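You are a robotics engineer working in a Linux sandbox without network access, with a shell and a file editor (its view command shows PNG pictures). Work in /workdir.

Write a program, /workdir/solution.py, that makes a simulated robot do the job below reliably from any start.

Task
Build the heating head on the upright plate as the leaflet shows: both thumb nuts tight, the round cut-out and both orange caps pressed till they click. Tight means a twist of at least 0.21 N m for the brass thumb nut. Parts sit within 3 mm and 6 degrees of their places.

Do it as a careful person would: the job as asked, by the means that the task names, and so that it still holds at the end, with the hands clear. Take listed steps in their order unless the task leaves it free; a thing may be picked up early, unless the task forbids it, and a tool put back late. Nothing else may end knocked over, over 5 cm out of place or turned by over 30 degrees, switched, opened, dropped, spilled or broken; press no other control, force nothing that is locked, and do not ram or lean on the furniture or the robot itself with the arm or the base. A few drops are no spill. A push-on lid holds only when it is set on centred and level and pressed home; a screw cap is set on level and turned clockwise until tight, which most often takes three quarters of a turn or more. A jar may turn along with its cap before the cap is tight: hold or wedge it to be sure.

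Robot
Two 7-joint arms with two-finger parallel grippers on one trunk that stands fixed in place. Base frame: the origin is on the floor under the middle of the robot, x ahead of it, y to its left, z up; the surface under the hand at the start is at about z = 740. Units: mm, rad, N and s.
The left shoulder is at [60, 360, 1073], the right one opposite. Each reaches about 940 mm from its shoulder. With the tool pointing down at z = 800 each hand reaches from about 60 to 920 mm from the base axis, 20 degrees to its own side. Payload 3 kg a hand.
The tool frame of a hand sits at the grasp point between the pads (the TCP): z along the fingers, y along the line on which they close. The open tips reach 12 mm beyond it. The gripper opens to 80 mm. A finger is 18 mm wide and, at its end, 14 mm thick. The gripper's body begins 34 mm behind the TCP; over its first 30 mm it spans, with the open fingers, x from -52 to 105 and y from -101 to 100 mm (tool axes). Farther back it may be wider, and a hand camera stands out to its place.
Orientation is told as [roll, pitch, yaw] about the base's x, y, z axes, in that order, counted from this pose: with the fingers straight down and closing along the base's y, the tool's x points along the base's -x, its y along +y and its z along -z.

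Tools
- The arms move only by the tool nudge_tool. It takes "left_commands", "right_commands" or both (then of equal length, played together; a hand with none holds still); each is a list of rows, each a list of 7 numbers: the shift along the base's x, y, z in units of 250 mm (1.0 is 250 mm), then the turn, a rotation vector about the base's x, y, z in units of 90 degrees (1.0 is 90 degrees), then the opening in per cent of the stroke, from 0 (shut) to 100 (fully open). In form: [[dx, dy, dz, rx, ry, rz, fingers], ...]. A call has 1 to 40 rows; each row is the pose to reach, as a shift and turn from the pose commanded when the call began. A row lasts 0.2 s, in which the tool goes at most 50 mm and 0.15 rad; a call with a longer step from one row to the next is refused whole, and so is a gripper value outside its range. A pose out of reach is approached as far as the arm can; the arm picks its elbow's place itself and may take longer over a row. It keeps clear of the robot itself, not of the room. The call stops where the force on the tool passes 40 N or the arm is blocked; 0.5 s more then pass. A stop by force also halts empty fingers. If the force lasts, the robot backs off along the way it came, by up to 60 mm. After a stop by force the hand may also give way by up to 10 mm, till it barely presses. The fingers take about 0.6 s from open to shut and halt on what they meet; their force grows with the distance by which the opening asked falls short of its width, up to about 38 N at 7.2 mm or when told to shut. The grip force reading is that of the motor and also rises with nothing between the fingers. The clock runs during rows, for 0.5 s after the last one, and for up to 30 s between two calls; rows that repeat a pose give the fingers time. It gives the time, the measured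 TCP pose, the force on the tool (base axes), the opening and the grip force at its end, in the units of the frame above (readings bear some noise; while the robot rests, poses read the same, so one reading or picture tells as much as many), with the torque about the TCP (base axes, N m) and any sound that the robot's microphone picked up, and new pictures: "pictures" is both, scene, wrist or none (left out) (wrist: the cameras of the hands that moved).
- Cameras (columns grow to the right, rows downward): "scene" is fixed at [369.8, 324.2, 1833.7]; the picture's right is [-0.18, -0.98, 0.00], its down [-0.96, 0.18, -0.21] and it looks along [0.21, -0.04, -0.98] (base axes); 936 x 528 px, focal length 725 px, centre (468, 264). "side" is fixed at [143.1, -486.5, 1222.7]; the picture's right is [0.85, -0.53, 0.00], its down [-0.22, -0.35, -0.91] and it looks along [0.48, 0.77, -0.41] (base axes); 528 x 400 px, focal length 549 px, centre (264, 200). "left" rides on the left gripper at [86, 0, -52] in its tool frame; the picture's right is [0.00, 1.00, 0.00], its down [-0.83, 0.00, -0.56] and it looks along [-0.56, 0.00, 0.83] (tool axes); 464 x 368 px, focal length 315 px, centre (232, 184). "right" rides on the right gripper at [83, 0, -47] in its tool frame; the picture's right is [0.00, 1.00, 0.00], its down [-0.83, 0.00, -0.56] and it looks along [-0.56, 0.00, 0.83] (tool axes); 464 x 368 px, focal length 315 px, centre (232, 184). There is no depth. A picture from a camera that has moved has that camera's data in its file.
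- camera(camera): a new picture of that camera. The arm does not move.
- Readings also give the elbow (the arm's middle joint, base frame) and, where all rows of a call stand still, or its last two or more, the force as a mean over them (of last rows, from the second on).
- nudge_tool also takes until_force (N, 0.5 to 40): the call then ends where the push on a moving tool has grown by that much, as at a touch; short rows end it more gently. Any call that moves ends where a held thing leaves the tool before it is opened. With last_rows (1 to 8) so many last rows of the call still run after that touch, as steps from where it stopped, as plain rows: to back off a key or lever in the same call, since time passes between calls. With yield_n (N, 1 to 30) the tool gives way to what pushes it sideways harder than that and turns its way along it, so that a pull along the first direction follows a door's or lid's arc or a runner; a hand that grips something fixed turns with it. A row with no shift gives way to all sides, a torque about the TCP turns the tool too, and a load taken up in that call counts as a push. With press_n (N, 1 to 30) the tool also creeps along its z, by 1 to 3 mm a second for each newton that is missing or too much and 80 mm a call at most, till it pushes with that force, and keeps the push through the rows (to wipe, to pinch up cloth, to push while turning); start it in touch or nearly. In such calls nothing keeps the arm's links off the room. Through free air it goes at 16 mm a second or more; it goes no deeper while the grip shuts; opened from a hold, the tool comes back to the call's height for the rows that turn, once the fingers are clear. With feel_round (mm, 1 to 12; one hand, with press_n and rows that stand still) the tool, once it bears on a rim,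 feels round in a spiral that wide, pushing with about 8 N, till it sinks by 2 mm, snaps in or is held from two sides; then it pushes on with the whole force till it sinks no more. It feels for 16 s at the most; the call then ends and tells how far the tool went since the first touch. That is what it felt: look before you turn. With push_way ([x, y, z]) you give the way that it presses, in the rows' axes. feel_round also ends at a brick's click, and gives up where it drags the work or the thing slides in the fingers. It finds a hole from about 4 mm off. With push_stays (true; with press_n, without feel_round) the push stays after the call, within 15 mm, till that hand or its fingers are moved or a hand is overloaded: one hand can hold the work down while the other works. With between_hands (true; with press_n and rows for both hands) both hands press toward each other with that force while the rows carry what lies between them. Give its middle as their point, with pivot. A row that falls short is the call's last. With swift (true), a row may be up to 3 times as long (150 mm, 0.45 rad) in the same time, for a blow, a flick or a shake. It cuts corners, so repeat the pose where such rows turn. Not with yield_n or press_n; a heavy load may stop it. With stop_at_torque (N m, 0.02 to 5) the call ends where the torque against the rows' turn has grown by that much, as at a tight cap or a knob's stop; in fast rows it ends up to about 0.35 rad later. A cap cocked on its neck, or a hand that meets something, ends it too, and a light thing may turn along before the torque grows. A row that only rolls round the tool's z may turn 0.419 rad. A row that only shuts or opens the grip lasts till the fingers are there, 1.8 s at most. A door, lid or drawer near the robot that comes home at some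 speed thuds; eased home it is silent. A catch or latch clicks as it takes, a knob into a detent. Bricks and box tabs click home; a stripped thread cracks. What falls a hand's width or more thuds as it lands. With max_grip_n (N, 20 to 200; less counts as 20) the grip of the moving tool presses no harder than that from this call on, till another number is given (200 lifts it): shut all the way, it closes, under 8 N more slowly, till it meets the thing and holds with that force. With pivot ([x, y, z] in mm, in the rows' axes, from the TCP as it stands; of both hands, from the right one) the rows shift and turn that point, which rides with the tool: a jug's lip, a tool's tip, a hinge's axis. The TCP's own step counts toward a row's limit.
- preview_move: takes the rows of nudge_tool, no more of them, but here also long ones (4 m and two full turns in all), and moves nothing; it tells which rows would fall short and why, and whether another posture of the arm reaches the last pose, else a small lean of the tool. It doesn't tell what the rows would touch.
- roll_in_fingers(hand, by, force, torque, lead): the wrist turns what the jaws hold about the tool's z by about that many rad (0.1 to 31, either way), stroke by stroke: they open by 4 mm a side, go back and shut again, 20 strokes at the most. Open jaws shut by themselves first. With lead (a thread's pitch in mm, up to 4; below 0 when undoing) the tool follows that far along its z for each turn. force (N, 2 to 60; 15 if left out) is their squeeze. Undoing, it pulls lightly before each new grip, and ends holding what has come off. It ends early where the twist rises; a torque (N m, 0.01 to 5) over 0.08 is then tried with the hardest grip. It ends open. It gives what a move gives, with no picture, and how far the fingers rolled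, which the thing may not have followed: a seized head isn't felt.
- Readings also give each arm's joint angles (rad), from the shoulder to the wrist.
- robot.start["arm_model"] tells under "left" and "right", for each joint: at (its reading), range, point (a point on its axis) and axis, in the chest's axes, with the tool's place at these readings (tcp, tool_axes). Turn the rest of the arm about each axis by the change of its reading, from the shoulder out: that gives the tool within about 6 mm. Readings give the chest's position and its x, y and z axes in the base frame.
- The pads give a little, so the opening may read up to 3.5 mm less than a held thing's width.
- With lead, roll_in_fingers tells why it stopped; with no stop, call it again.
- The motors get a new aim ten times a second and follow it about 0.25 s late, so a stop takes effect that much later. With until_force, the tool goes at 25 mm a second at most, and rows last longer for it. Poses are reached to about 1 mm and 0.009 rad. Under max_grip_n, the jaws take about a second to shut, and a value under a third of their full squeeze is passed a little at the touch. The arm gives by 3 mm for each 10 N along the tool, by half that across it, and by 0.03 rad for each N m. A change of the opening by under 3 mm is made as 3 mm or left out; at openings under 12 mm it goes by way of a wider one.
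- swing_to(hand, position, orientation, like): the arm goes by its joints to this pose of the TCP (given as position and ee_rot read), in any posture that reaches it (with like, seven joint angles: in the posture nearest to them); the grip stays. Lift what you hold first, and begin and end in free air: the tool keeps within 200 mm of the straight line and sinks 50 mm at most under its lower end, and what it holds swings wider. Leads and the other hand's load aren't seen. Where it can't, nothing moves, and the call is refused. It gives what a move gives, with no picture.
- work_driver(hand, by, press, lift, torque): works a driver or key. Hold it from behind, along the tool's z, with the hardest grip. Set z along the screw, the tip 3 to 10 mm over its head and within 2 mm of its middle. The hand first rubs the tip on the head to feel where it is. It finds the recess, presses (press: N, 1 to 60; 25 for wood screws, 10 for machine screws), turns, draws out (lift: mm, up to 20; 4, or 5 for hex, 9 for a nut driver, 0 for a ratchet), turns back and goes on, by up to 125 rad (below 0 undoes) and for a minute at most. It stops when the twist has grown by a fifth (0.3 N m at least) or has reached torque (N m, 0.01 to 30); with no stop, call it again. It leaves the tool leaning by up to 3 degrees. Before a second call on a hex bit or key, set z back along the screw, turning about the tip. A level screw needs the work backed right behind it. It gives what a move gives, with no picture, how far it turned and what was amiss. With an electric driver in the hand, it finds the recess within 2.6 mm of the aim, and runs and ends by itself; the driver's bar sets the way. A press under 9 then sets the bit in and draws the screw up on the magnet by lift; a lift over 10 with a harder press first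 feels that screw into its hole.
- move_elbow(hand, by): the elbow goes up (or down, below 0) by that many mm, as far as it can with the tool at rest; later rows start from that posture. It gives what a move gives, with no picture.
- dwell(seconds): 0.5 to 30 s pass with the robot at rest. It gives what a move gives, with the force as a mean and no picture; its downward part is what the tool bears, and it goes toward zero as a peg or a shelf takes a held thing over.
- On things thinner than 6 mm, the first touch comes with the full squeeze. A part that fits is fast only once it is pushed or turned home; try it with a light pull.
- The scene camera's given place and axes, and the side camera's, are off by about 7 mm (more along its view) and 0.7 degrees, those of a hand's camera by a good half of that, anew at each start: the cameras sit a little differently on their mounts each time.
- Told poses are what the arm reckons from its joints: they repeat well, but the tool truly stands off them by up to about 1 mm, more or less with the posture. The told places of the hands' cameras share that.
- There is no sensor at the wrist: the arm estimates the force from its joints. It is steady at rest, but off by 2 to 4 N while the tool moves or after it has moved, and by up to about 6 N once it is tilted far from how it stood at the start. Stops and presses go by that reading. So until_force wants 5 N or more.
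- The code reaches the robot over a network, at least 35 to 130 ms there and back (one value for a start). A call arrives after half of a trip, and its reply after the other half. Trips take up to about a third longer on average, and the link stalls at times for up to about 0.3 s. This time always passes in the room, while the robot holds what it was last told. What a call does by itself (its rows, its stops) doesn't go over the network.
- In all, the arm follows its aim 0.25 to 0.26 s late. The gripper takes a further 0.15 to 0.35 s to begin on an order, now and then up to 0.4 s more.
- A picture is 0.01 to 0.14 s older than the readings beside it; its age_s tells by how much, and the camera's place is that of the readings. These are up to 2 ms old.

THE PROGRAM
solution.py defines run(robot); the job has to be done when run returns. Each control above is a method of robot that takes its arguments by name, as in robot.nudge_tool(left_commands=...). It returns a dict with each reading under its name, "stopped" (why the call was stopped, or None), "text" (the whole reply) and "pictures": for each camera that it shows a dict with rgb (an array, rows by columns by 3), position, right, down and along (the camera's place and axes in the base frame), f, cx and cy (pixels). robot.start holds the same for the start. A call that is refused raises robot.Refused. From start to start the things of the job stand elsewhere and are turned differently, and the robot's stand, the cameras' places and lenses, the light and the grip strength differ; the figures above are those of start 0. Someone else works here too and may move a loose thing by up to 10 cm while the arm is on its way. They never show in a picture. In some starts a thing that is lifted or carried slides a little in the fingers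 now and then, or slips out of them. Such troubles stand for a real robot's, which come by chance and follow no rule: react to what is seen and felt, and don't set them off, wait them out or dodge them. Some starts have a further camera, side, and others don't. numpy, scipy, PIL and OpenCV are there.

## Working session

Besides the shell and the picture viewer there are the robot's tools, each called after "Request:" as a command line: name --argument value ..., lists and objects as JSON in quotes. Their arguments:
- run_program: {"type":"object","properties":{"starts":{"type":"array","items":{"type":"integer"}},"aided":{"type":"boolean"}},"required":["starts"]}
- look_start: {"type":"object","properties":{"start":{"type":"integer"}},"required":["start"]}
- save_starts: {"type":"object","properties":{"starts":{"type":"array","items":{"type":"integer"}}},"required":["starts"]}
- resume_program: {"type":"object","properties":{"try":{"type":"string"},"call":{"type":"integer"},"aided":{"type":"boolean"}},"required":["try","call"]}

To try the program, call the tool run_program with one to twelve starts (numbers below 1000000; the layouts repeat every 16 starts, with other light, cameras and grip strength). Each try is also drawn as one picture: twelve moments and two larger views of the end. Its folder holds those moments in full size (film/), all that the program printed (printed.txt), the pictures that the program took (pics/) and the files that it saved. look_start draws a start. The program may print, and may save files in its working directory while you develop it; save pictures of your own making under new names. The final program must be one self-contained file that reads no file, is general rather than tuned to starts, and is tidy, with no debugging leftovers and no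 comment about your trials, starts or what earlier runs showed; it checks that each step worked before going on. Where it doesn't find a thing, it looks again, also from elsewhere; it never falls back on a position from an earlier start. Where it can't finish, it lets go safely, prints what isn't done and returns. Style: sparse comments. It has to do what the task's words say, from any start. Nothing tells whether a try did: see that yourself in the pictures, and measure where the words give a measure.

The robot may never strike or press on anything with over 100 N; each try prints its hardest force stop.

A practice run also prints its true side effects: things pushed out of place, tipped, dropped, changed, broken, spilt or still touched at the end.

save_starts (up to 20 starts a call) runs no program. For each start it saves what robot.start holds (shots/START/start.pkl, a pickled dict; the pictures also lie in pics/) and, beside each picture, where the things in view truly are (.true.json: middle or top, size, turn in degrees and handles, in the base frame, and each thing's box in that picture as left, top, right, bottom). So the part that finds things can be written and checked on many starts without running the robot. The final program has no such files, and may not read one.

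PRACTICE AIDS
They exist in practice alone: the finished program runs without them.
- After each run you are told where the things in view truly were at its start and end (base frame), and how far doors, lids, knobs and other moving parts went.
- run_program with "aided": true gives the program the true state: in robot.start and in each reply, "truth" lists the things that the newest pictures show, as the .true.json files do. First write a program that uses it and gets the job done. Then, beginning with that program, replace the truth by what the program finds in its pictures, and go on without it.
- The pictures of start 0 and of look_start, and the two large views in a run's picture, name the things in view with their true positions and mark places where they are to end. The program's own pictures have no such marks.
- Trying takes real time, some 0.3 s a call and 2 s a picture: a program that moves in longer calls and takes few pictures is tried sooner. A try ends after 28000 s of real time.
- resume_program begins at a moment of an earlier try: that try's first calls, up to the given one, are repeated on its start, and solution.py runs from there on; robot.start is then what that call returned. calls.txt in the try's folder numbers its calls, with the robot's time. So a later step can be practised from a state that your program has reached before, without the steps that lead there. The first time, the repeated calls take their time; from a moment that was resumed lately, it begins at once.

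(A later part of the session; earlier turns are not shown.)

View /workdir/v/m0.png

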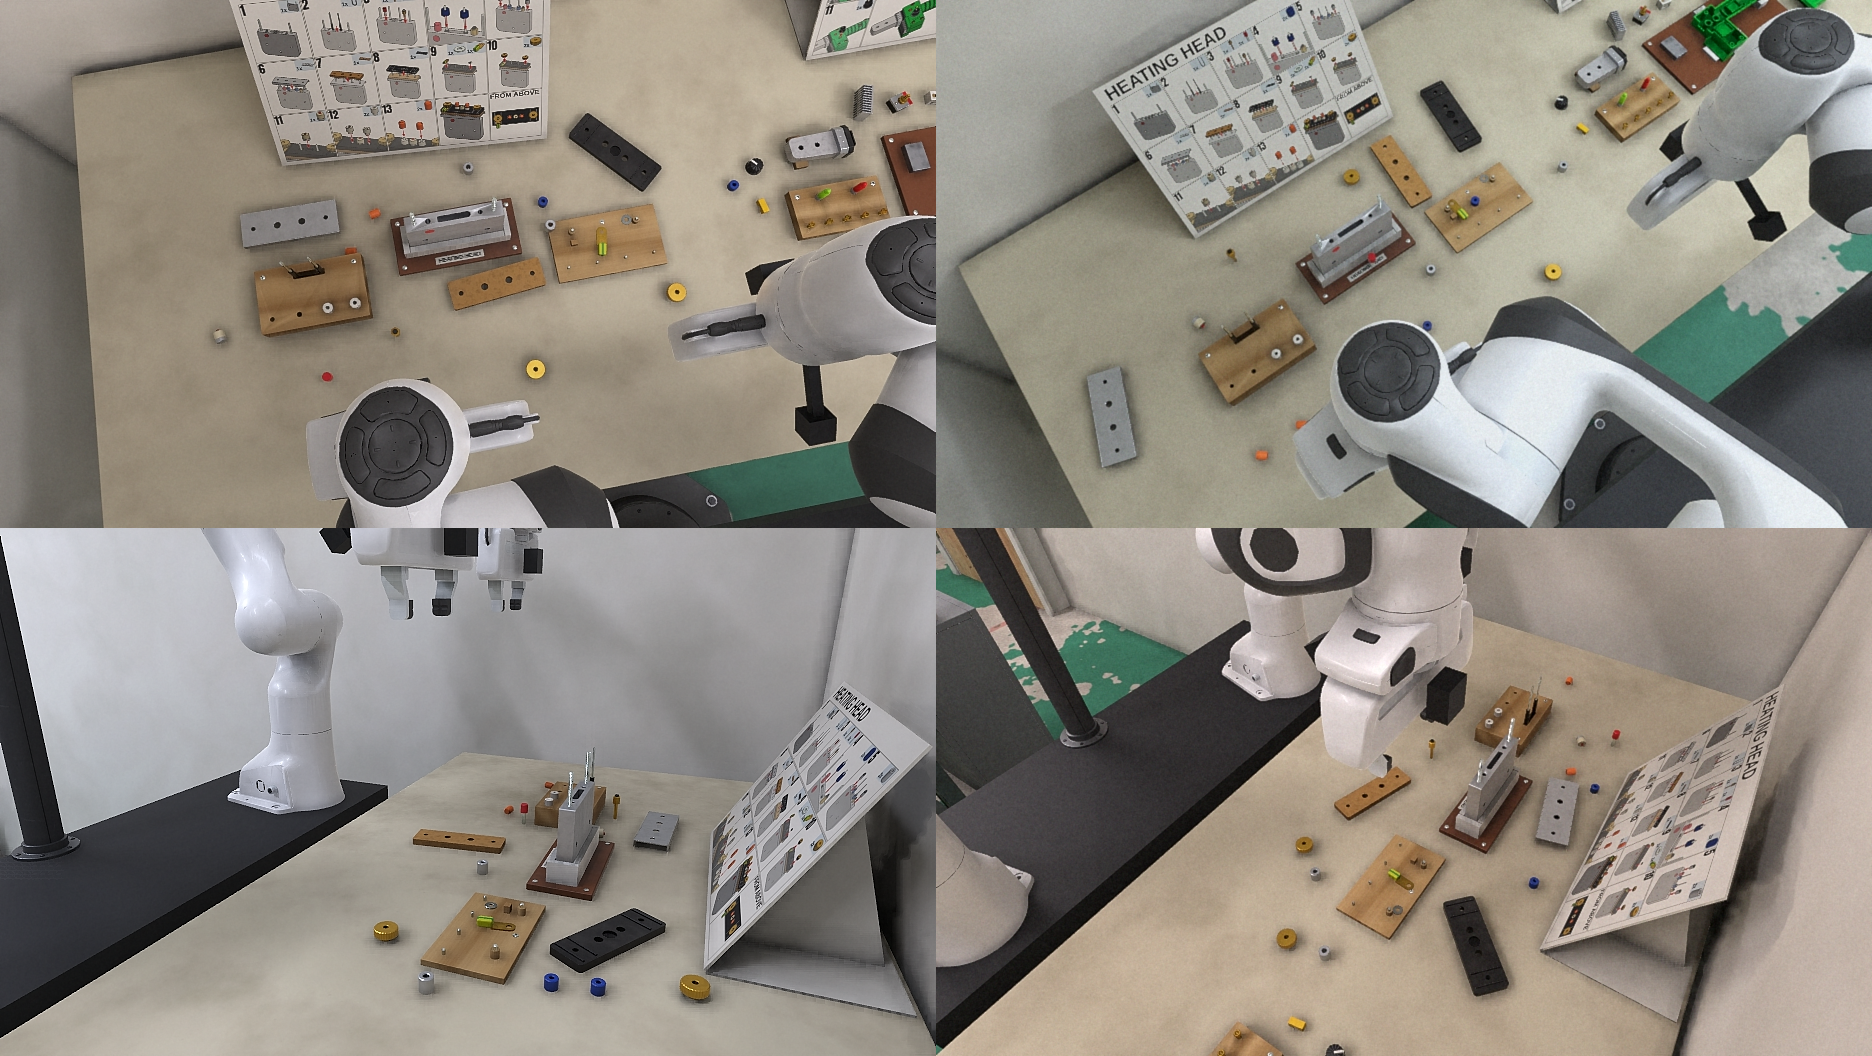

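View /workdir/v/m1.png

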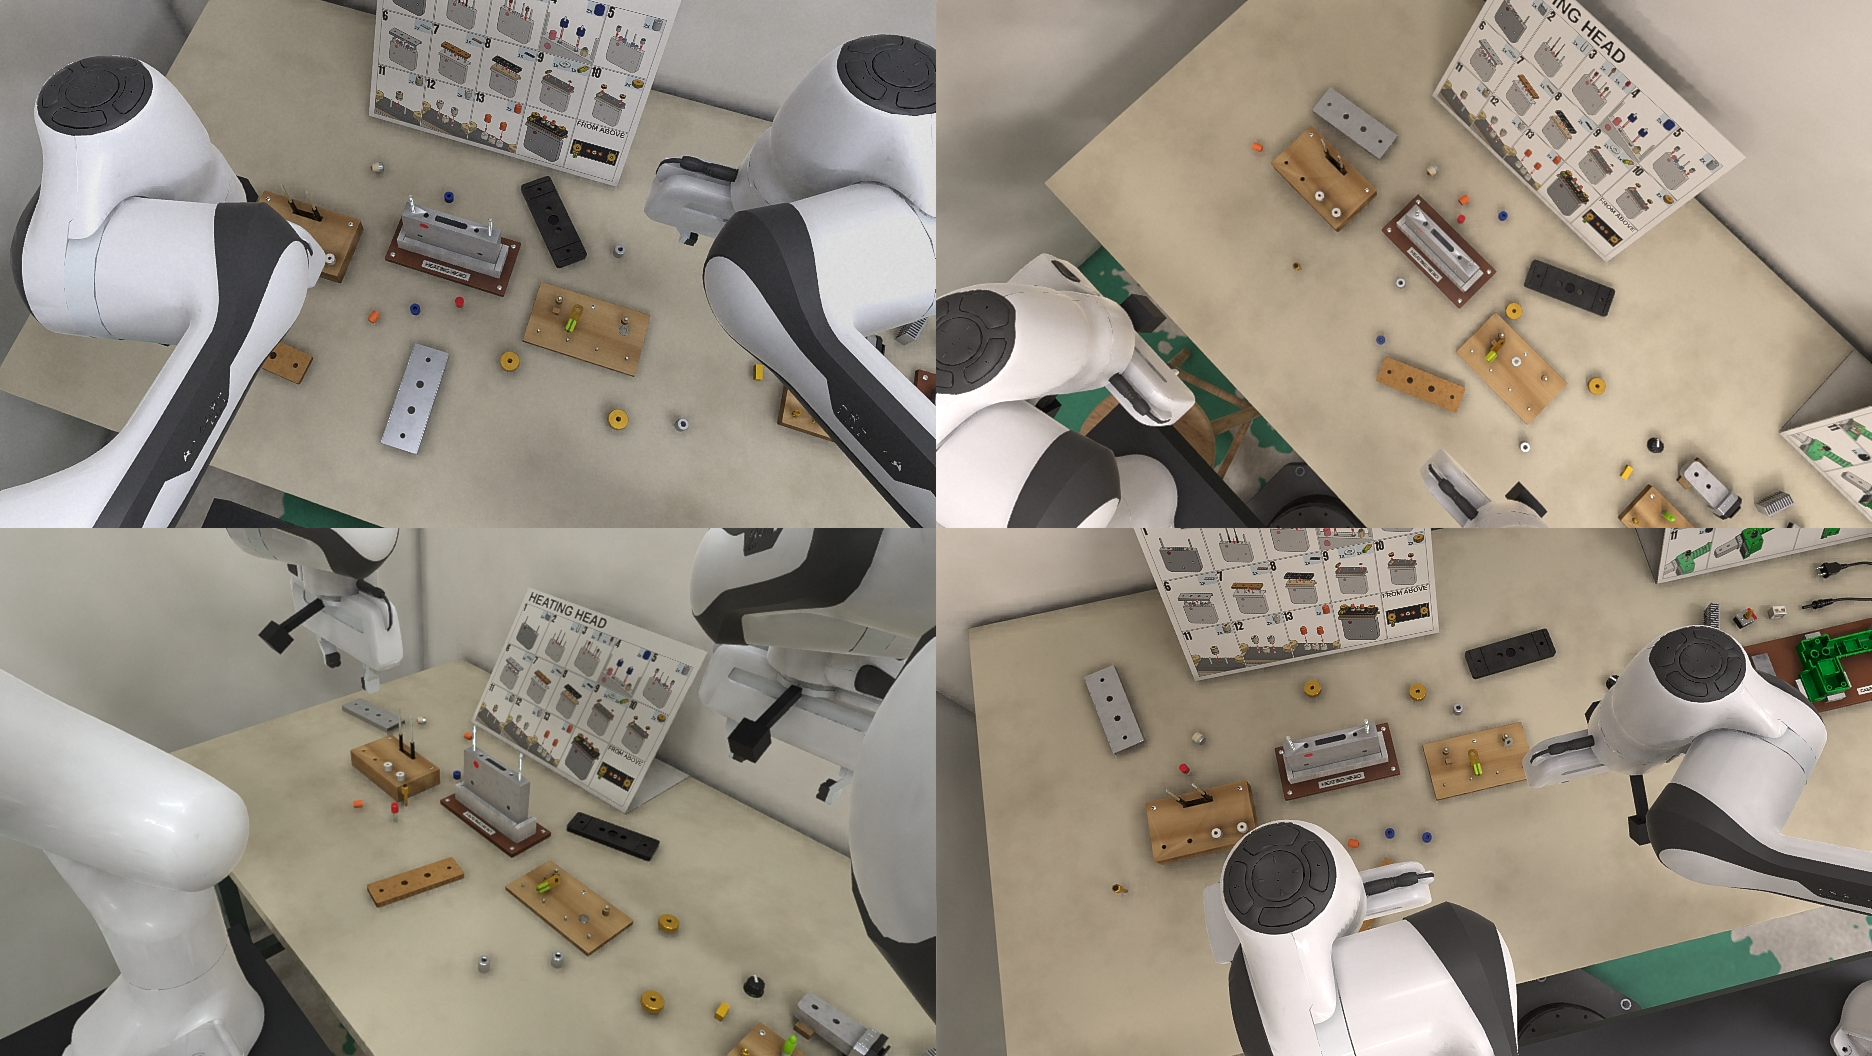

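View /workdir/v/m2.png

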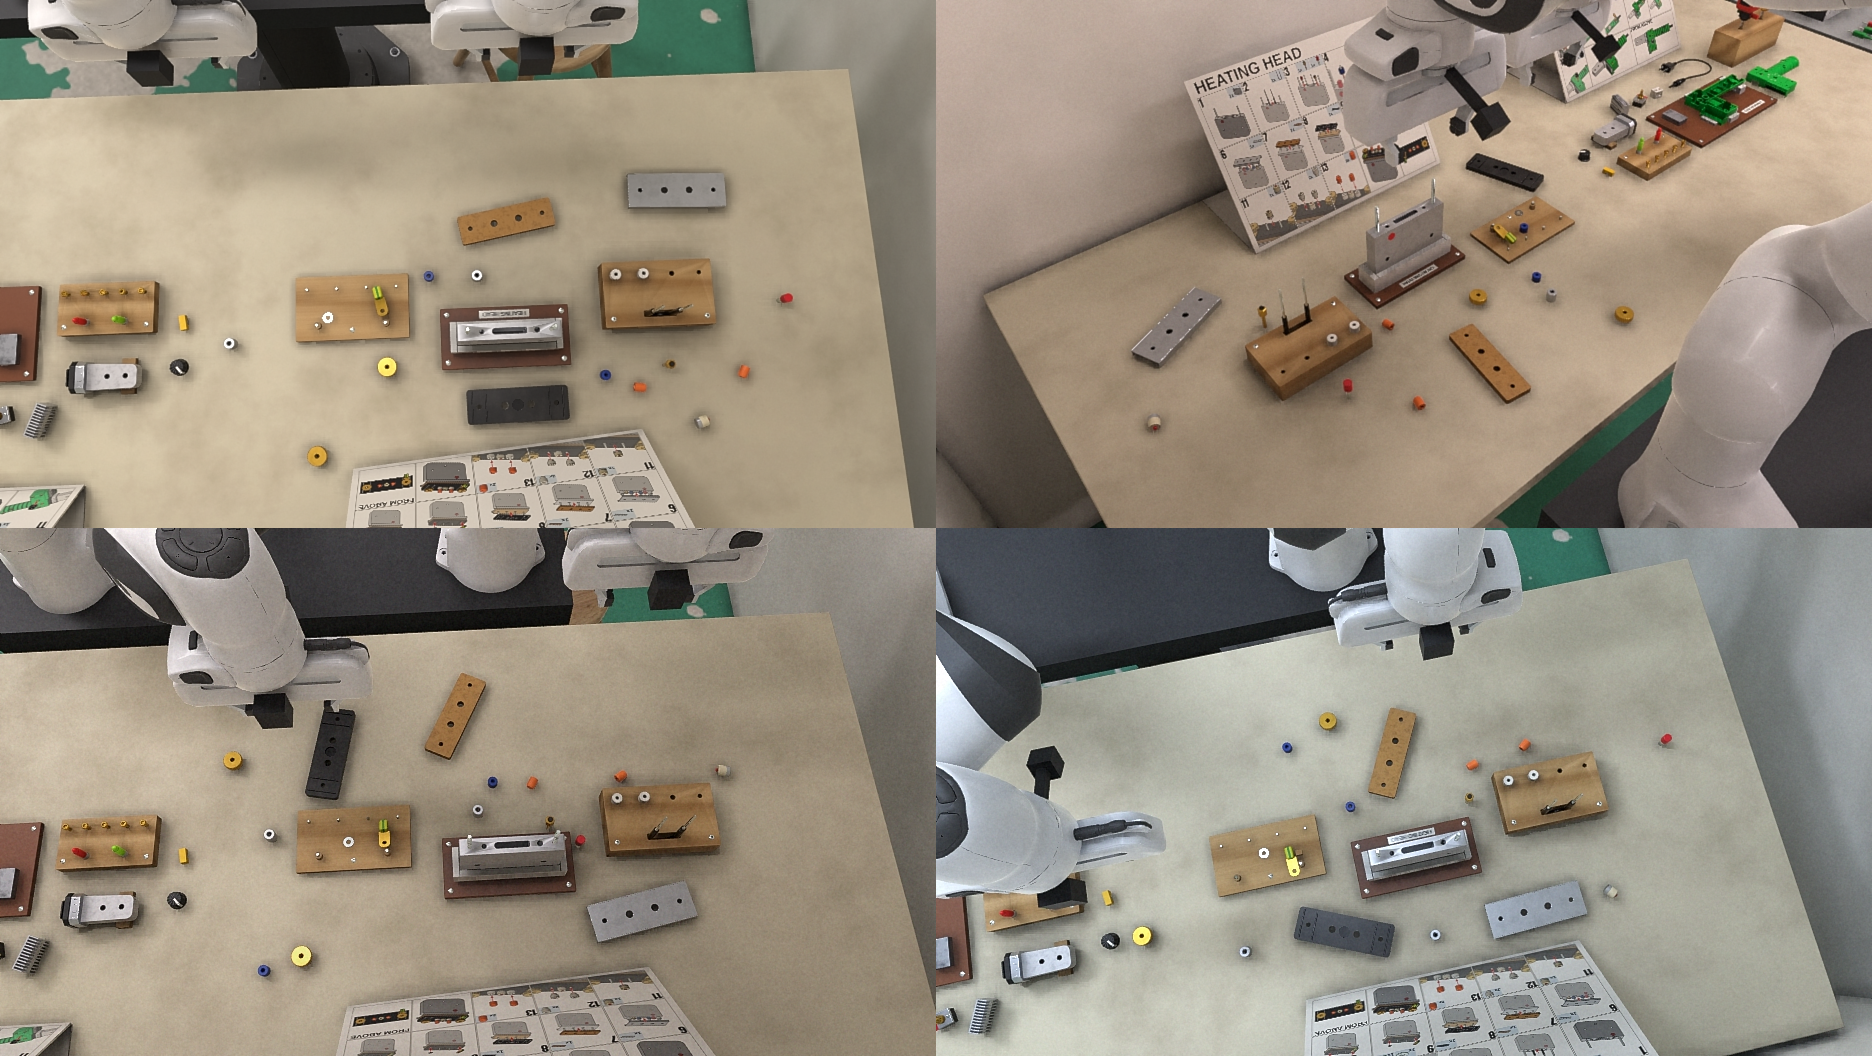

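View /workdir/v/m3.png

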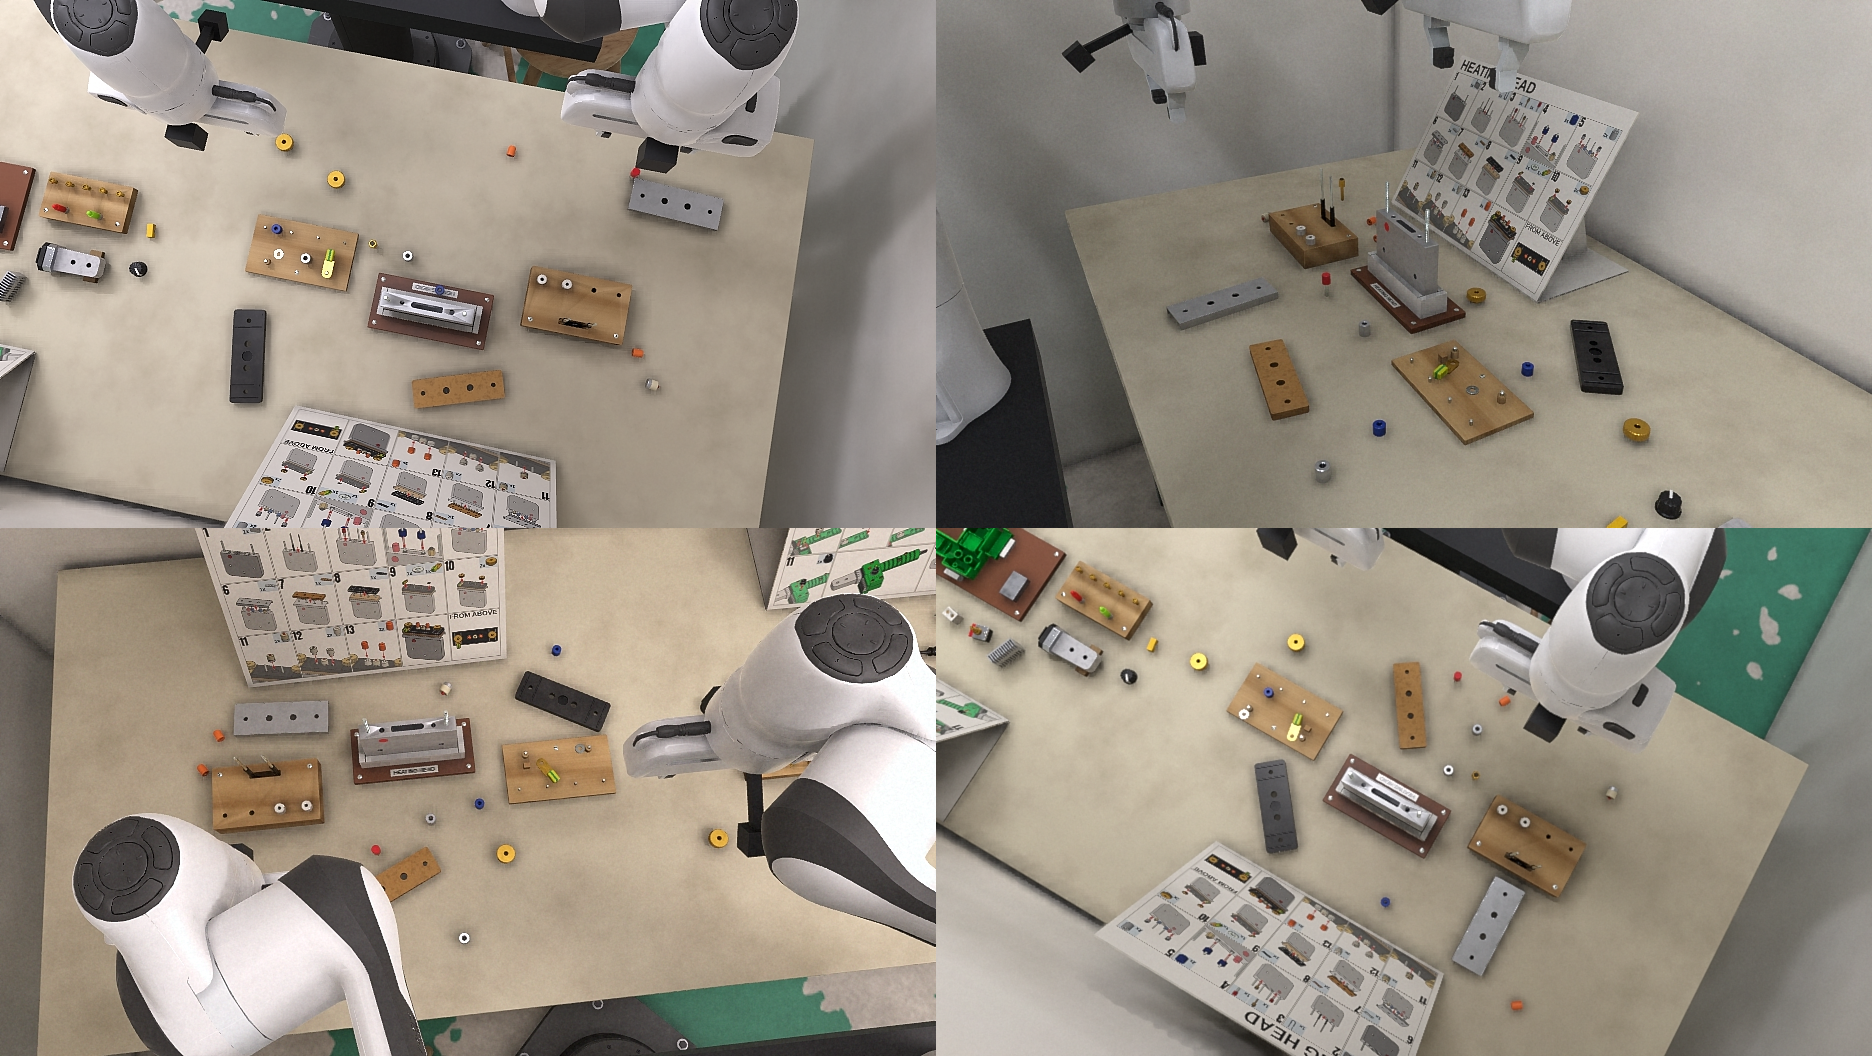

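```bash
cd /workdir; python3 -c "
import json,glob,pickle,numpy as np
allt={}
for s in range(16):
    seen={}
    for f in glob.glob(f'shots/{s}/pics/*.true.json'):
        for t in json.load(open(f))['things']:
            seen[(t['name'],tuple(t['centre']))]=t
    for k,t in seen.items(): allt.setdefault(t['name'],[]).append((s,[int(x) for x in t['centre']],int(t['yaw']),t['tilt']))
    d=pickle.load(open(f'shots/{s}/start.pkl','rb'))
    print(s,d['left_position'],d['left_ee_rot'],d['right_position'],d['right_ee_rot'],d['chest position'],[ (c,p['f'],p['rgb'].shape[:2]) for c,p in d['pictures'].items()], d['pictures']['scene']['position'])
for n,l in allt.items():
    print(n); print('  ',' '.join(f'{s}:{c[0]},{c[1]},{c[2]}/{y}'+(f'/t{t}' if t else '') for s,c,y,t in l))
"
```

```text
0 [366.6, 374.2, 1095.4] [0.0, 0.0, 0.002] [409.4, 32.9, 1109.6] [0.0, 0.0, 0.0] [-0.0, 0.1, 1073.0] [('scene', 725.3, (528, 936)), ('right', 314.7, (368, 464)), ('left', 314.7, (368, 464)), ('side', 549.0, (400, 528))] [ 369.8  324.2 1833.7]
1 [380.8, 486.1, 1120.8] [0.0, -0.002, 0.0] [409.1, 35.7, 1091.1] [0.0, 0.0, 0.0] [-0.1, -0.2, 1073.1] [('scene', 697.7, (528, 936)), ('right', 314.7, (368, 464)), ('left', 314.7, (368, 464)), ('side', 464.6, (400, 528))] [ 303.1  521.5 1837.7]
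2 [438.0, 418.4, 1108.9] [0.0, -0.002, -0.002] [485.3, 3.0, 1113.6] [0.0, 0.0, 0.0] [-0.2, 0.1, 1072.9] [('scene', 615.1, (528, 936)), ('right', 314.7, (368, 464)), ('left', 314.7, (368, 464)), ('side', 516.3, (400, 528))] [ 759.8 -577.5 1131.1]
3 [432.9, 337.6, 1050.9] [0.0, 0.0, 0.0] [610.3, -30.1, 1120.3] [0.0, 0.0, 0.0] [0.1, 0.1, 1073.0] [('scene', 569.1, (528, 936)), ('right', 314.7, (368, 464)), ('left', 314.7, (368, 464)), ('side', 488.7, (400, 528))] [ 831.7 -400.2 1491.4]
4 [394.6, 445.0, 1114.2] [0.0, 0.002, 0.0] [555.1, -17.7, 1123.4] [0.0, -0.002, 0.003] [0.1, -0.1, 1072.9] [('scene', 724.4, (528, 936)), ('right', 314.7, (368, 464)), ('left', 314.7, (368, 464)), ('side', 483.0, (400, 528))] [ 221.7  142.7 1788.8]
5 [342.7, 436.8, 1111.6] [0.0, 0.0, -0.002] [484.6, 21.8, 1064.9] [0.0, 0.0, 0.0] [0.0, 0.0, 1073.0] [('scene', 630.1, (528, 936)), ('right', 314.7, (368, 464)), ('left', 314.7, (368, 464)), ('side', 473.0, (400, 528))] [ 542.8  226.2 1815.7]
6 [377.4, 487.3, 1073.5] [0.0, 0.002, 0.002] [586.0, 8.2, 1080.0] [0.0, 0.0, 0.0] [0.0, -0.0, 1073.0] [('scene', 653.7, (528, 936)), ('right', 314.7, (368, 464)), ('left', 314.7, (368, 464)), ('side', 549.5, (400, 528))] [ 6.0000e-01 -2.2410e+02  1.4409e+03]
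7 [380.3, 381.6, 1126.3] [0.0, 0.0, 0.0] [483.5, 40.3, 1039.5] [0.0, 0.0, 0.0] [0.1, 0.1, 1073.0] [('scene', 692.0, (528, 936)), ('right', 314.7, (368, 464)), ('left', 314.7, (368, 464)), ('side', 459.3, (400, 528))] [ 303.5  325.7 1831.3]
8 [427.3, 418.3, 1104.0] [0.0, 0.0, 0.0] [409.4, 34.0, 1072.1] [0.002, -0.002, 0.0] [-0.2, -0.1, 1073.0] [('scene', 725.3, (528, 936)), ('right', 314.7, (368, 464)), ('left', 314.7, (368, 464)), ('side', 469.9, (400, 528))] [ 788.2  341.6 1835.2]
9 [439.5, 453.1, 1125.6] [0.0, -0.002, 0.0] [562.5, 104.1, 1045.2] [0.0, 0.0, 0.0] [-0.0, -0.1, 1073.0] [('scene', 725.3, (528, 936)), ('right', 314.7, (368, 464)), ('left', 314.7, (368, 464)), ('side', 538.2, (400, 528))] [ -83.7  913.8 1592.1]
10 [391.0, 505.5, 1091.6] [0.0, 0.002, 0.0] [475.4, 96.2, 1035.8] [0.0, 0.0, 0.0] [0.1, -0.1, 1073.0] [('scene', 719.5, (528, 936)), ('right', 314.7, (368, 464)), ('left', 314.7, (368, 464)), ('side', 532.8, (400, 528))] [ 854.2  285.9 1769.8]
11 [395.6, 451.5, 1094.1] [0.002, 0.002, -0.002] [574.4, 35.5, 1091.3] [0.0, 0.0, 0.0] [0.1, 0.0, 1072.9] [('scene', 725.3, (528, 936)), ('right', 314.7, (368, 464)), ('left', 314.7, (368, 464)), ('side', 468.2, (400, 528))] [ 740.5  347.1 1860.4]
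12 [436.9, 518.9, 1131.4] [0.0, 0.0, 0.0] [484.5, 7.7, 1033.1] [0.0, 0.002, 0.0] [0.0, -0.0, 1073.1] [('scene', 702.1, (528, 936)), ('right', 314.7, (368, 464)), ('left', 314.7, (368, 464)), ('side', 518.3, (400, 528))] [ 701.   370.6 1881.3]
13 [382.0, 440.1, 1031.5] [-0.002, 0.0, -0.002] [569.1, 40.2, 1140.4] [0.0, 0.002, -0.002] [0.0, 0.2, 1073.0] [('scene', 700.8, (528, 936)), ('right', 314.7, (368, 464)), ('left', 314.7, (368, 464)), ('side', 510.8, (400, 528))] [ 203.  -475.8 1274.5]
14 [387.0, 512.1, 1098.9] [0.0, 0.0, 0.0] [484.5, 30.9, 1125.2] [0.0, 0.0, -0.002] [0.1, -0.0, 1073.1] [('scene', 725.3, (528, 936)), ('right', 314.7, (368, 464)), ('left', 314.7, (368, 464)), ('side', 440.8, (400, 528))] [ 295.7  306.7 1833.1]
15 [451.3, 379.5, 1115.8] [0.0, 0.0, 0.0] [409.6, 34.5, 1097.3] [0.0, 0.0, -0.004] [-0.1, 0.0, 1073.1] [('scene', 694.1, (528, 936)), ('right', 314.7, (368, 464)), ('left', 314.7, (368, 464)), ('side', 536.2, (400, 528))] [ 713.1  338.  1864.2]
hairpin heating element
   0:632,525,804/-90 1:682,575,804/-90 2:582,475,804/-90 3:582,475,804/-90 4:582,525,804/-90 5:682,525,804/-90 6:582,675,804/-90 7:632,575,804/-90 8:682,625,804/-90 9:582,575,804/-90 10:582,575,804/-90 11:582,625,804/-90 12:632,525,804/-90 13:632,525,804/-90 14:632,575,804/-90 15:582,475,804/-90
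brass heat sensor
   0:522,412,763/21 1:817,524,763/-62 2:630,479,763/5 3:458,307,763/140 4:477,755,763/52 5:515,445,763/83 6:510,578,763/-166 7:527,714,763/76 8:756,632,763/-5 9:640,601,763/21 10:551,413,763/148 11:536,499,763/-68 12:570,191,763/-58 13:724,666,763/36 14:545,739,763/118 15:496,350,763/-154
red thermal link
   0:477,520,758/118 1:671,338,768/-91 2:486,393,758/67 3:741,524,758/176 4:524,262,758/-90 5:767,310,758/75 6:470,552,758/-128 7:692,588,758/-93 8:667,813,758/-1 9:450,579,758/37 10:581,455,758/41 11:509,826,758/-103 12:373,580,758/152 13:552,354,758/-160 14:499,416,758/-90 15:366,246,758/151
blue ceramic bead
   0:684,158,746/-140 0:655,-139,746/-8 1:661,128,754/41 1:530,327,746/107 2:692,-35,746/1 2:646,-45,746/-78 3:752,387,746/-148 3:739,141,746/-36 4:500,323,746/123 4:690,336,746/-135 5:827,265,746/-171 5:529,261,746/32 6:636,591,746/65 6:688,501,746/135 7:518,294,746/121 7:498,239,746/22 8:767,544,746/69 8:610,290,746/75 9:543,133,754/159 9:449,200,746/35 10:737,0,746/163 10:476,336,746/13 11:389,237,746/-171 11:505,316,746/-171 12:574,29,754/-164 12:620,308,756/76 13:482,55,746/-32 13:695,61,746/-12 14:802,101,746/-40 14:558,255,746/159 15:740,325,746/84 15:540,-11,754/143
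steel spacer
   0:758,261,749/-62 0:642,156,757/92 1:625,-43,749/22 1:604,265,749/174 2:529,-97,749/133 2:487,182,749/-10 3:442,-28,749/-60 3:536,-128,749/2 4:683,60,749/-179 4:457,-87,749/89 5:620,306,749/116 5:575,-28,749/169 6:382,215,749/-137 6:463,159,749/-81 7:556,-62,749/178 7:695,137,749/151 8:699,-4,749/136 8:613,362,749/-124 9:404,214,749/159 9:648,317,759/175 10:521,311,749/-62 10:542,2,749/74 11:727,402,749/133 11:689,118,749/76 12:575,246,749/-6 12:612,88,757/-30 13:556,237,749/141 13:400,23,749/-64 14:541,331,749/3 14:358,299,749/168 15:424,316,749/-107 15:506,308,749/24
white ceramic bush
   0:574,503,775/-90 0:574,463,775/-90 1:624,553,775/-90 1:624,513,775/-90 2:524,453,775/-90 2:524,413,775/-90 3:524,453,775/-90 3:524,413,775/-90 4:524,503,775/-90 4:524,463,775/-90 5:624,503,775/-90 5:624,463,775/-90 6:524,653,775/-90 6:524,613,775/-90 7:574,553,775/-90 7:574,513,775/-90 8:624,603,775/-90 8:624,563,775/-90 9:524,553,775/-90 9:524,513,775/-90 10:524,553,775/-90 10:524,513,775/-90 11:524,603,775/-90 11:524,563,775/-90 12:574,503,775/-90 12:574,463,775/-90 13:574,503,775/-90 13:574,463,775/-90 14:574,553,775/-90 14:574,513,775/-90 15:524,453,775/-90 15:524,413,775/-90
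steel heat shield
   0:722,548,746/-91 1:702,817,746/163 2:707,436,746/-93 3:715,301,746/-77 4:377,278,746/-179 5:760,563,746/99 6:641,892,746/99 7:828,690,746/-168 8:493,673,746/-92 9:723,705,746/115 10:684,534,746/-79 11:722,561,746/-88 12:406,657,746/-93 13:410,399,746/6 14:730,552,746/-94 15:691,484,746/-179
brown insulating pad
   0:571,252,745/95 1:789,195,745/176 2:416,268,745/7 3:418,169,745/72 4:370,514,745/-95 5:525,162,745/114 6:407,404,745/-12 7:420,350,745/-50 8:530,410,745/100 9:371,384,745/173 10:359,285,745/-27 11:432,400,745/153 12:767,367,745/-72 13:417,199,745/-98 14:450,397,745/115 15:441,199,745/34
black flange
   0:744,29,746/40 1:829,54,746/-6 2:687,66,746/58 3:707,0,746/137 4:702,169,746/40 5:818,99,746/114 6:727,289,746/108 7:773,25,746/94 8:804,413,746/91 9:693,31,746/-161 10:412,89,746/-11 11:693,269,746/-114 12:782,27,746/11 13:793,45,746/-126 14:714,103,746/-119 15:695,94,746/-141
yellow earth tag
   0:605,83,753/-102 1:668,160,753/-88 2:559,36,753/-80 3:562,33,753/-96 4:559,97,753/-97 5:654,113,758/-85/t51 6:552,263,757/-95/t50 7:600,133,753/-91 8:646,217,760/-75/t18 9:550,174,761/-84/t21 10:551,171,762/-87/t23 11:571,211,753/-86 12:613,125,763/-90 13:604,107,753/-66 14:600,143,753/-59 15:568,56,753/-79
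steel washer
   0:632,38,749/-94 1:689,85,749/-79 2:536,80,749/-73 3:586,-14,749/-107 4:565,22,749/-93 5:665,77,749/-109 6:546,187,749/-115 7:619,72,754/-83/t49 8:666,139,749/-101 9:583,104,749/-107 10:558,117,749/-105 11:549,171,749/-114 12:612,39,749/-85 13:609,58,749/-81 14:631,87,749/-115 15:591,-29,749/-90
brass thumb nut
   0:507,-10,747/-165 1:829,274,747/-84 2:783,-2,747/125 3:476,-139,747/2 4:468,167,747/-68 5:731,-45,747/37 6:632,106,747/81 7:786,363,747/165 8:864,123,747/71 9:474,308,747/74 10:720,53,747/131 11:360,309,747/-145 12:429,7,747/89 13:739,236,747/-155 14:476,224,747/-92 15:443,-17,747/88
orange terminal cap
   0:714,417,746/-75/t90 1:516,582,746/54/t90 2:445,433,746/-98/t90 3:595,672,746/-84/t90 4:469,378,746/164/t90 5:609,651,746/-67/t90 6:745,689,746/-85/t90 7:430,551,746/150/t90 8:787,593,746/81/t90 9:379,510,746/-12/t90 10:476,532,746/122/t90 11:466,610,746/-51/t90 12:656,637,746/92/t90 13:706,478,746/15/t90 14:712,652,746/28/t90 15:358,332,746/-29/t90
```

```bash
cd /workdir; cat > solution.py <<'EOF'
import os, sys, time
import numpy as np
from scipy.spatial.transform import Rotation as Rot
R0 = np.diag([-1.0, 1.0, -1.0])
def toolR(rpy): return Rot.from_euler('xyz', rpy).as_matrix() @ R0
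class Arm:
    def __init__(s, robot, side):
        s.r, s.side = robot, side
        s.p = np.array(robot.start[side+'_position']); s.R = toolR(robot.start[side+'_ee_rot']); s.g = 100
    def go(s, p, R=None, g=None, pics='none', **kw):
        p = np.array(p, float); R = s.R if R is None else R; g = s.g if g is None else g
        d = p - s.p; rv = Rot.from_matrix(R @ s.R.T).as_rotvec()
        n = int(max(1, np.ceil(np.linalg.norm(d)/40), np.ceil(np.linalg.norm(rv)/0.12)))
        rows = [list(d*(i/n)/250) + list(rv*(i/n)/(np.pi/2)) + [g] for i in list(range(1, n+1))+[n]]
        o = s.r.nudge_tool(**{s.side+'_commands': rows}, pictures=pics, **kw)
        s.p, s.R, s.g = p, R, g
        print(np.round(p), o[s.side+'_position'], o[s.side+'_ee_rot'], o['stopped'], o['t'])
        return o
def run(robot):
    print(os.getcwd(), os.listdir('.'), sys.version, os.cpu_count(), os.path.exists('/workdir/shots'))
    print([a for a in dir(robot) if not a.startswith('_')])
    L = Arm(robot, 'left')
    L.go([600, 350, 1100], pics='wrist')
    for x, z in ((790, 900), (830, 970), (880, 1040)):
        for y in (500, 400, 300, 200):
            o = L.go([x, y, z], toolR([0, -0.35, 0]), pics='wrist')
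    print(o['text']); print(o.keys())
EOF
```

```text
(no output)
```

Request:
run_program --starts '[0]'

```text
start 0: the program ran to its end; ended at 24 s after 13 calls; force stops 0; side effects: none; picture: runs/002_start0/film.png
truly, at the start (base frame, mm): hairpin heating element middle [632.0, 525.0, 804.0], turned -90.0 degrees; brass heat sensor middle [522.0, 412.0, 763.0], turned 21.0 degrees; red thermal link middle [477.0, 520.0, 758.0], turned 118.0 degrees; blue ceramic bead middle [684.0, 158.0, 746.0], turned -140.0 degrees; steel spacer middle [758.0, 261.0, 749.0], turned -62.0 degrees; white ceramic bush middle [574.0, 503.0, 775.0], turned -90.0 degrees; blue ceramic bead middle [655.0, -139.0, 746.0], turned -8.0 degrees; steel spacer middle [642.0, 156.0, 757.0], turned 92.0 degrees; white ceramic bush middle [574.0, 463.0, 775.0], turned -90.0 degrees; steel heat shield middle [722.0, 548.0, 746.0], turned -91.0 degrees; brown insulating pad middle [571.0, 252.0, 745.0], turned 95.0 degrees; black flange middle [744.0, 29.0, 746.0], turned 40.0 degrees; yellow earth tag middle [605.0, 83.0, 753.0], turned -102.0 degrees; steel washer middle [632.0, 38.0, 749.0], turned -94.0 degrees; brass thumb nut middle [507.0, -10.0, 747.0], turned -165.0 degrees; orange terminal cap middle [714.0, 417.0, 746.0], turned -75.0 degrees
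truly, at the end (base frame, mm): hairpin heating element middle [632.0, 525.0, 804.0], turned -90.0 degrees; brass heat sensor middle [522.0, 412.0, 763.0], turned 21.0 degrees; red thermal link middle [477.0, 520.0, 758.0], turned 118.0 degrees; blue ceramic bead middle [684.0, 158.0, 746.0], turned -140.0 degrees; steel spacer middle [758.0, 261.0, 749.0], turned -62.0 degrees; white ceramic bush middle [574.0, 503.0, 775.0], turned -90.0 degrees; blue ceramic bead middle [655.0, -139.0, 746.0], turned -8.0 degrees; steel spacer middle [642.0, 156.0, 757.0], turned 92.0 degrees; white ceramic bush middle [574.0, 463.0, 775.0], turned -90.0 degrees; steel heat shield middle [722.0, 548.0, 746.0], turned -91.0 degrees; brown insulating pad middle [571.0, 252.0, 745.0], turned 95.0 degrees; black flange middle [744.0, 29.0, 746.0], turned 40.0 degrees; yellow earth tag middle [605.0, 83.0, 753.0], turned -102.0 degrees; steel washer middle [632.0, 38.0, 749.0], turned -94.0 degrees; brass thumb nut middle [507.0, -10.0, 747.0], turned -165.0 degrees; orange terminal cap middle [714.0, 417.0, 746.0], turned -75.0 degrees
/workdir/runs/002_start0 ['.link', 'solution.py', 'printed.txt', 'pics'] 3.13.15 (main, Aug  5 2026, 12:25:43) [GCC 15.3.0] 2 True
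['Refused', 'start']
[ 600.  350. 1100.] [600.5, 350.1, 1099.9] [0.0, 0.002, 0.0] None 2.0
[790. 500. 900.] [789.4, 500.3, 899.2] [0.0, -0.349, -0.002] None 4.5
[790. 400. 900.] [789.8, 399.9, 900.0] [0.002, -0.353, 0.0] None 6.1
[790. 300. 900.] [790.0, 300.1, 900.2] [0.002, -0.353, -0.002] None 7.7
[790. 200. 900.] [790.3, 200.0, 899.8] [0.002, -0.353, -0.002] None 9.4
[830. 500. 970.] [829.9, 500.1, 969.7] [0.0, -0.351, 0.0] None 11.8
[830. 400. 970.] [829.6, 399.6, 969.8] [0.002, -0.353, -0.002] None 13.3
[830. 300. 970.] [829.6, 300.1, 969.8] [0.002, -0.351, 0.0] None 14.9
[830. 200. 970.] [829.8, 199.7, 969.8] [0.002, -0.351, -0.002] None 16.5
[ 880.  500. 1040.] [879.9, 500.2, 1039.9] [0.0, -0.351, -0.002] None 19.0
[ 880.  400. 1040.] [880.0, 399.8, 1040.0] [0.002, -0.353, -0.002] None 20.5
[ 880.  300. 1040.] [879.7, 300.0, 1039.9] [0.002, -0.353, 0.0] None 22.1
[ 880.  200. 1040.] [880.1, 199.6, 1039.4] [0.002, -0.351, -0.002] None 23.7
t: 23.7
left_position: [880.1, 199.6, 1039.4]
left_ee_rot: [0.002, -0.351, -0.002]
left_wrist_force: [-0.5, -0.6, 0.3]
left_wrist_torque: [0.05, -0.07, 0.11]
left_width: 80.0
left_grasp_force: 0.0
left_joint angles: [0.246, 0.843, -0.07, 0.986, -0.024, 0.969, 0.216]
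left_elbow: [343.0, 294.9, 1221.9]
right_position: [409.7, 32.8, 1109.7]
right_ee_rot: [0.0, 0.0, 0.0]
right_wrist_force: [1.5, 0.0, 0.6]
right_wrist_torque: [-0.17, 0.18, -0.06]
right_width: 80.0
right_grasp_force: 0.1
right_joint angles: [0.752, -0.093, 0.089, 2.077, 0.009, 1.157, 0.838]
right_elbow: [93.2, -319.0, 1394.9]
left joints allow a turn about the tool's z of: [4.014, -2.094]
chest position: [-0.0, 0.1, 1073.0]
chest axes: [[1.0, -0.0001, 0.0], [0.0001, 1.0, 0.0], [0.0, 0.0, 1.0]]
dict_keys(['stopped', 'text', 't', 'left_position', 'left_ee_rot', 'left_wrist_force', 'left_wrist_torque', 'left_width', 'left_grasp_force', 'left_joint angles', 'left_elbow', 'right_position', 'right_ee_rot', 'right_wrist_force', 'right_wrist_torque', 'right_width', 'right_grasp_force', 'right_joint angles', 'right_elbow', "left joints allow a turn about the tool's z of", 'chest position', 'chest axes', 'pictures'])
```

```bash
cd /workdir; ls runs/002_start0 runs/002_start0/pics; cat runs/002_start0/calls.txt | cut -c1-200 | head -5; cat > mont.py <<'EOF'
import sys
from PIL import Image
def mont(files, out, cols=4, scale=1.0, rot=False):
    ims=[Image.open(f).convert('RGB') for f in files]
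    if rot: ims=[i.rotate(180) for i in ims]
    ims=[i.resize((int(i.width*scale),int(i.height*scale)),Image.LANCZOS) for i in ims]
    w=max(i.width for i in ims); h=max(i.height for i in ims)
    rows=(len(ims)+cols-1)//cols
    M=Image.new('RGB',(w*min(cols,len(ims)),h*rows))
    for k,i in enumerate(ims): M.paste(i,((k%cols)*w,(k//cols)*h))
    M.save(out)
if __name__=='__main__':
    mont(sys.argv[5:],sys.argv[1],int(sys.argv[2]),float(sys.argv[3]),sys.argv[4]=='1')
EOF
P=runs/002_start0/pics; python3 mont.py v/a.png 4 1 1 $(ls $P/*left.png | tail -12 | tac | sed -n '4p;3p;2p;1p' | tac) $(ls $P/*left.png | tail -8 | head -4) $(ls $P/*left.png | tail -12 | head -4)
```

```text
runs/002_start0:
calls.txt
film
film.png
pics
printed.txt
solution.py

runs/002_start0/pics:
000_left.json
000_left.png
000_right.json
000_right.png
000_scene.json
000_scene.png
000_side.json
000_side.png
001_left.json
001_left.png
002_left.json
002_left.png
003_left.json
003_left.png
005_left.json
005_left.png
006_left.json
006_left.png
007_left.json
007_left.png
009_left.json
009_left.png
010_left.json
010_left.png
011_left.json
011_left.png
012_left.json
012_left.png
014_left.json
014_left.png
015_left.json
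015_left.png
016_left.json
016_left.png
1 2.0 s nudge_tool
2 4.5 s nudge_tool
3 6.1 s nudge_tool
4 7.7 s nudge_tool
5 9.4 s nudge_tool
```

View /workdir/v/a.png

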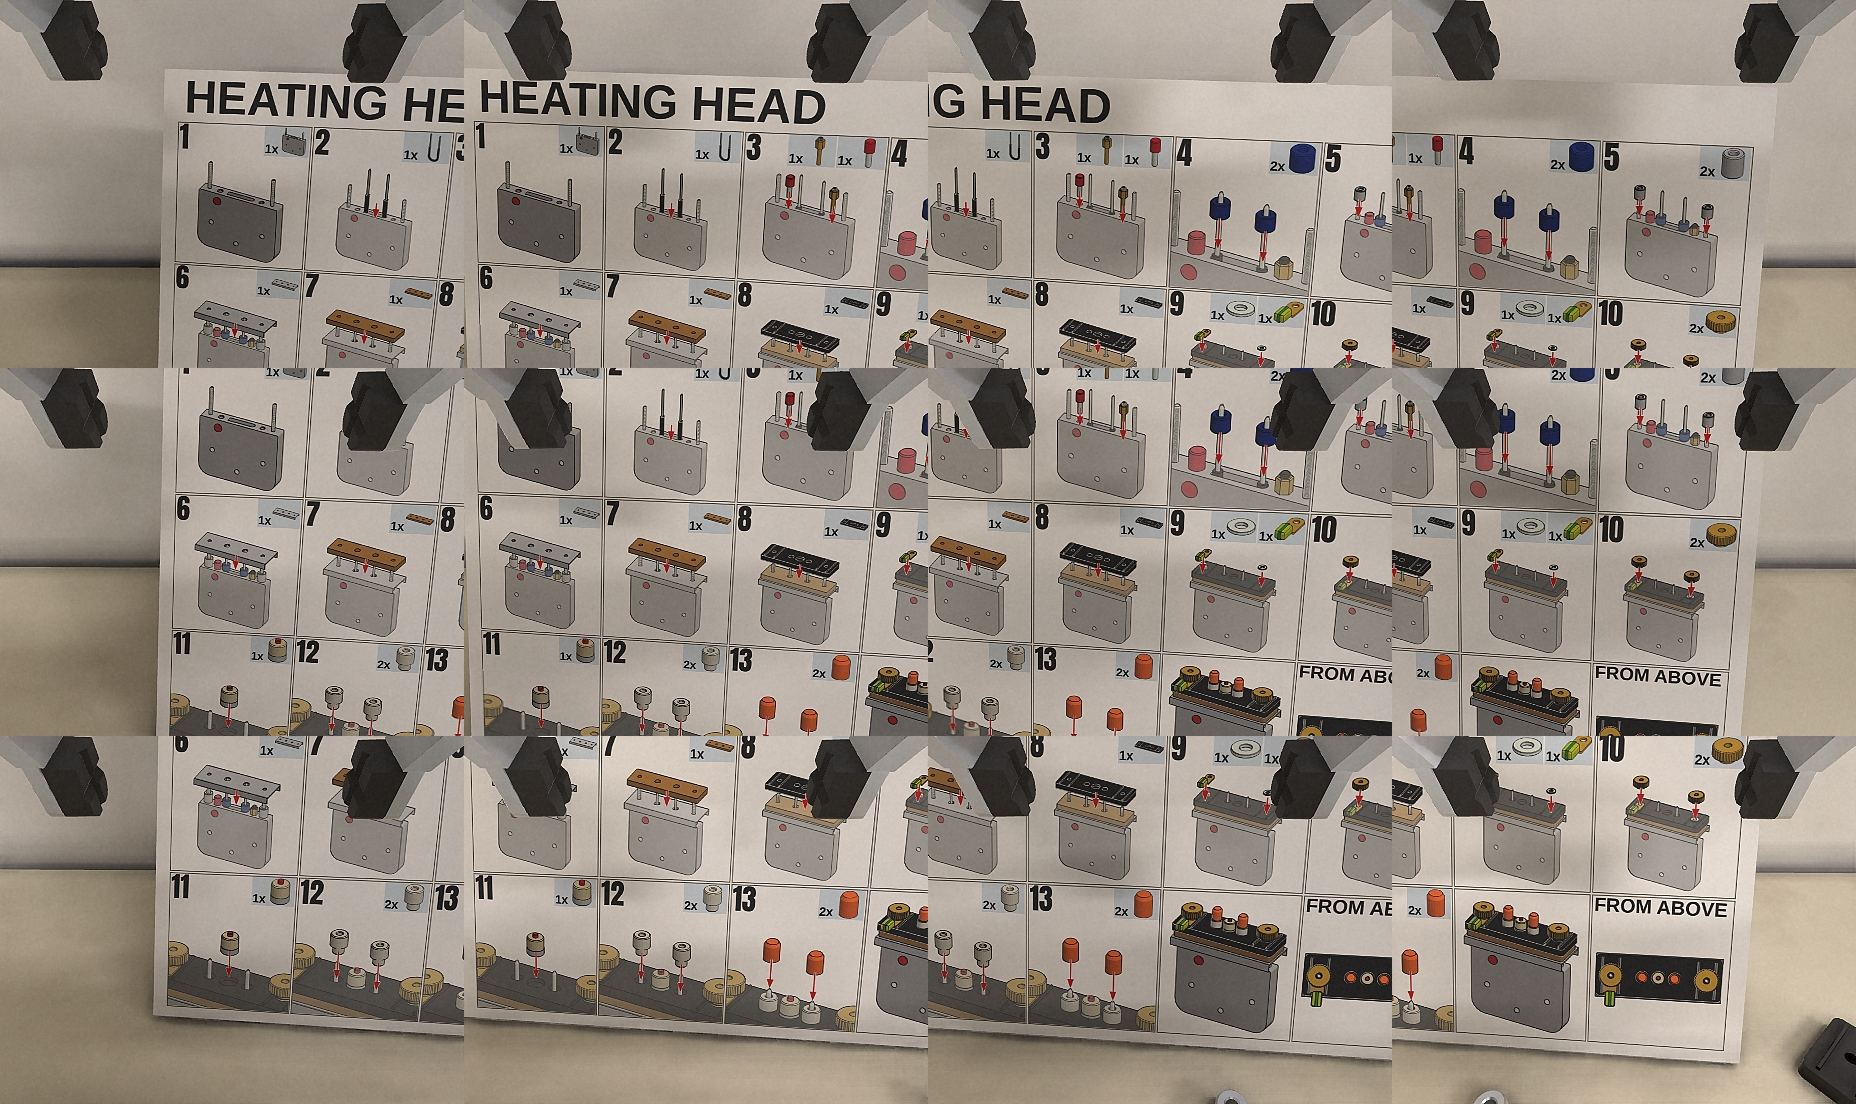

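```bash
cd /workdir; python3 - <<'EOF'
s=open('solution.py').read()
s=s[:s.index('def run')]
open('lib0.py','w').write(s)
s+='''
def run(robot):
    L = Arm(robot, 'left')
    L.go([600, 350, 1100])
    R = toolR([0, -0.35, 0])
    for x, y, z in ((850, 215, 860), (850, 290, 860), (850, 370, 860), (850, 480, 860),(890, 290, 930), (890, 380, 930),(930, 370, 1000), (930, 290, 1000)):
        o = L.go([x, y, z], R, pics='wrist')
    R = toolR([0, 0, 0])
    L.go([700, 300, 1000], R)
    for x, y, z in ((700, 290, 930),(680, 290, 900),(620,290,900), (660, 500, 900), (600, 490, 830), (650, 100, 810), (660, 50, 800), (780,30,810), (560,0,800)):
        o = L.go([x, y, z], R, pics='wrist')
    L.go([540, 300, 900]); 
    for x, y, z in ((540, 412, 810), (500,520,810), (580,650,790),(570,650,765)):
        o = L.go([x, y, z], R, pics='wrist')
    L.go([570, 650, 950]); L.go([750, 550, 950]); L.go([750, 550, 800],pics='wrist');L.go([740, 420, 800],pics='wrist')
'''
open('solution.py','w').write(s)
EOF
```

```text
(no output)
```

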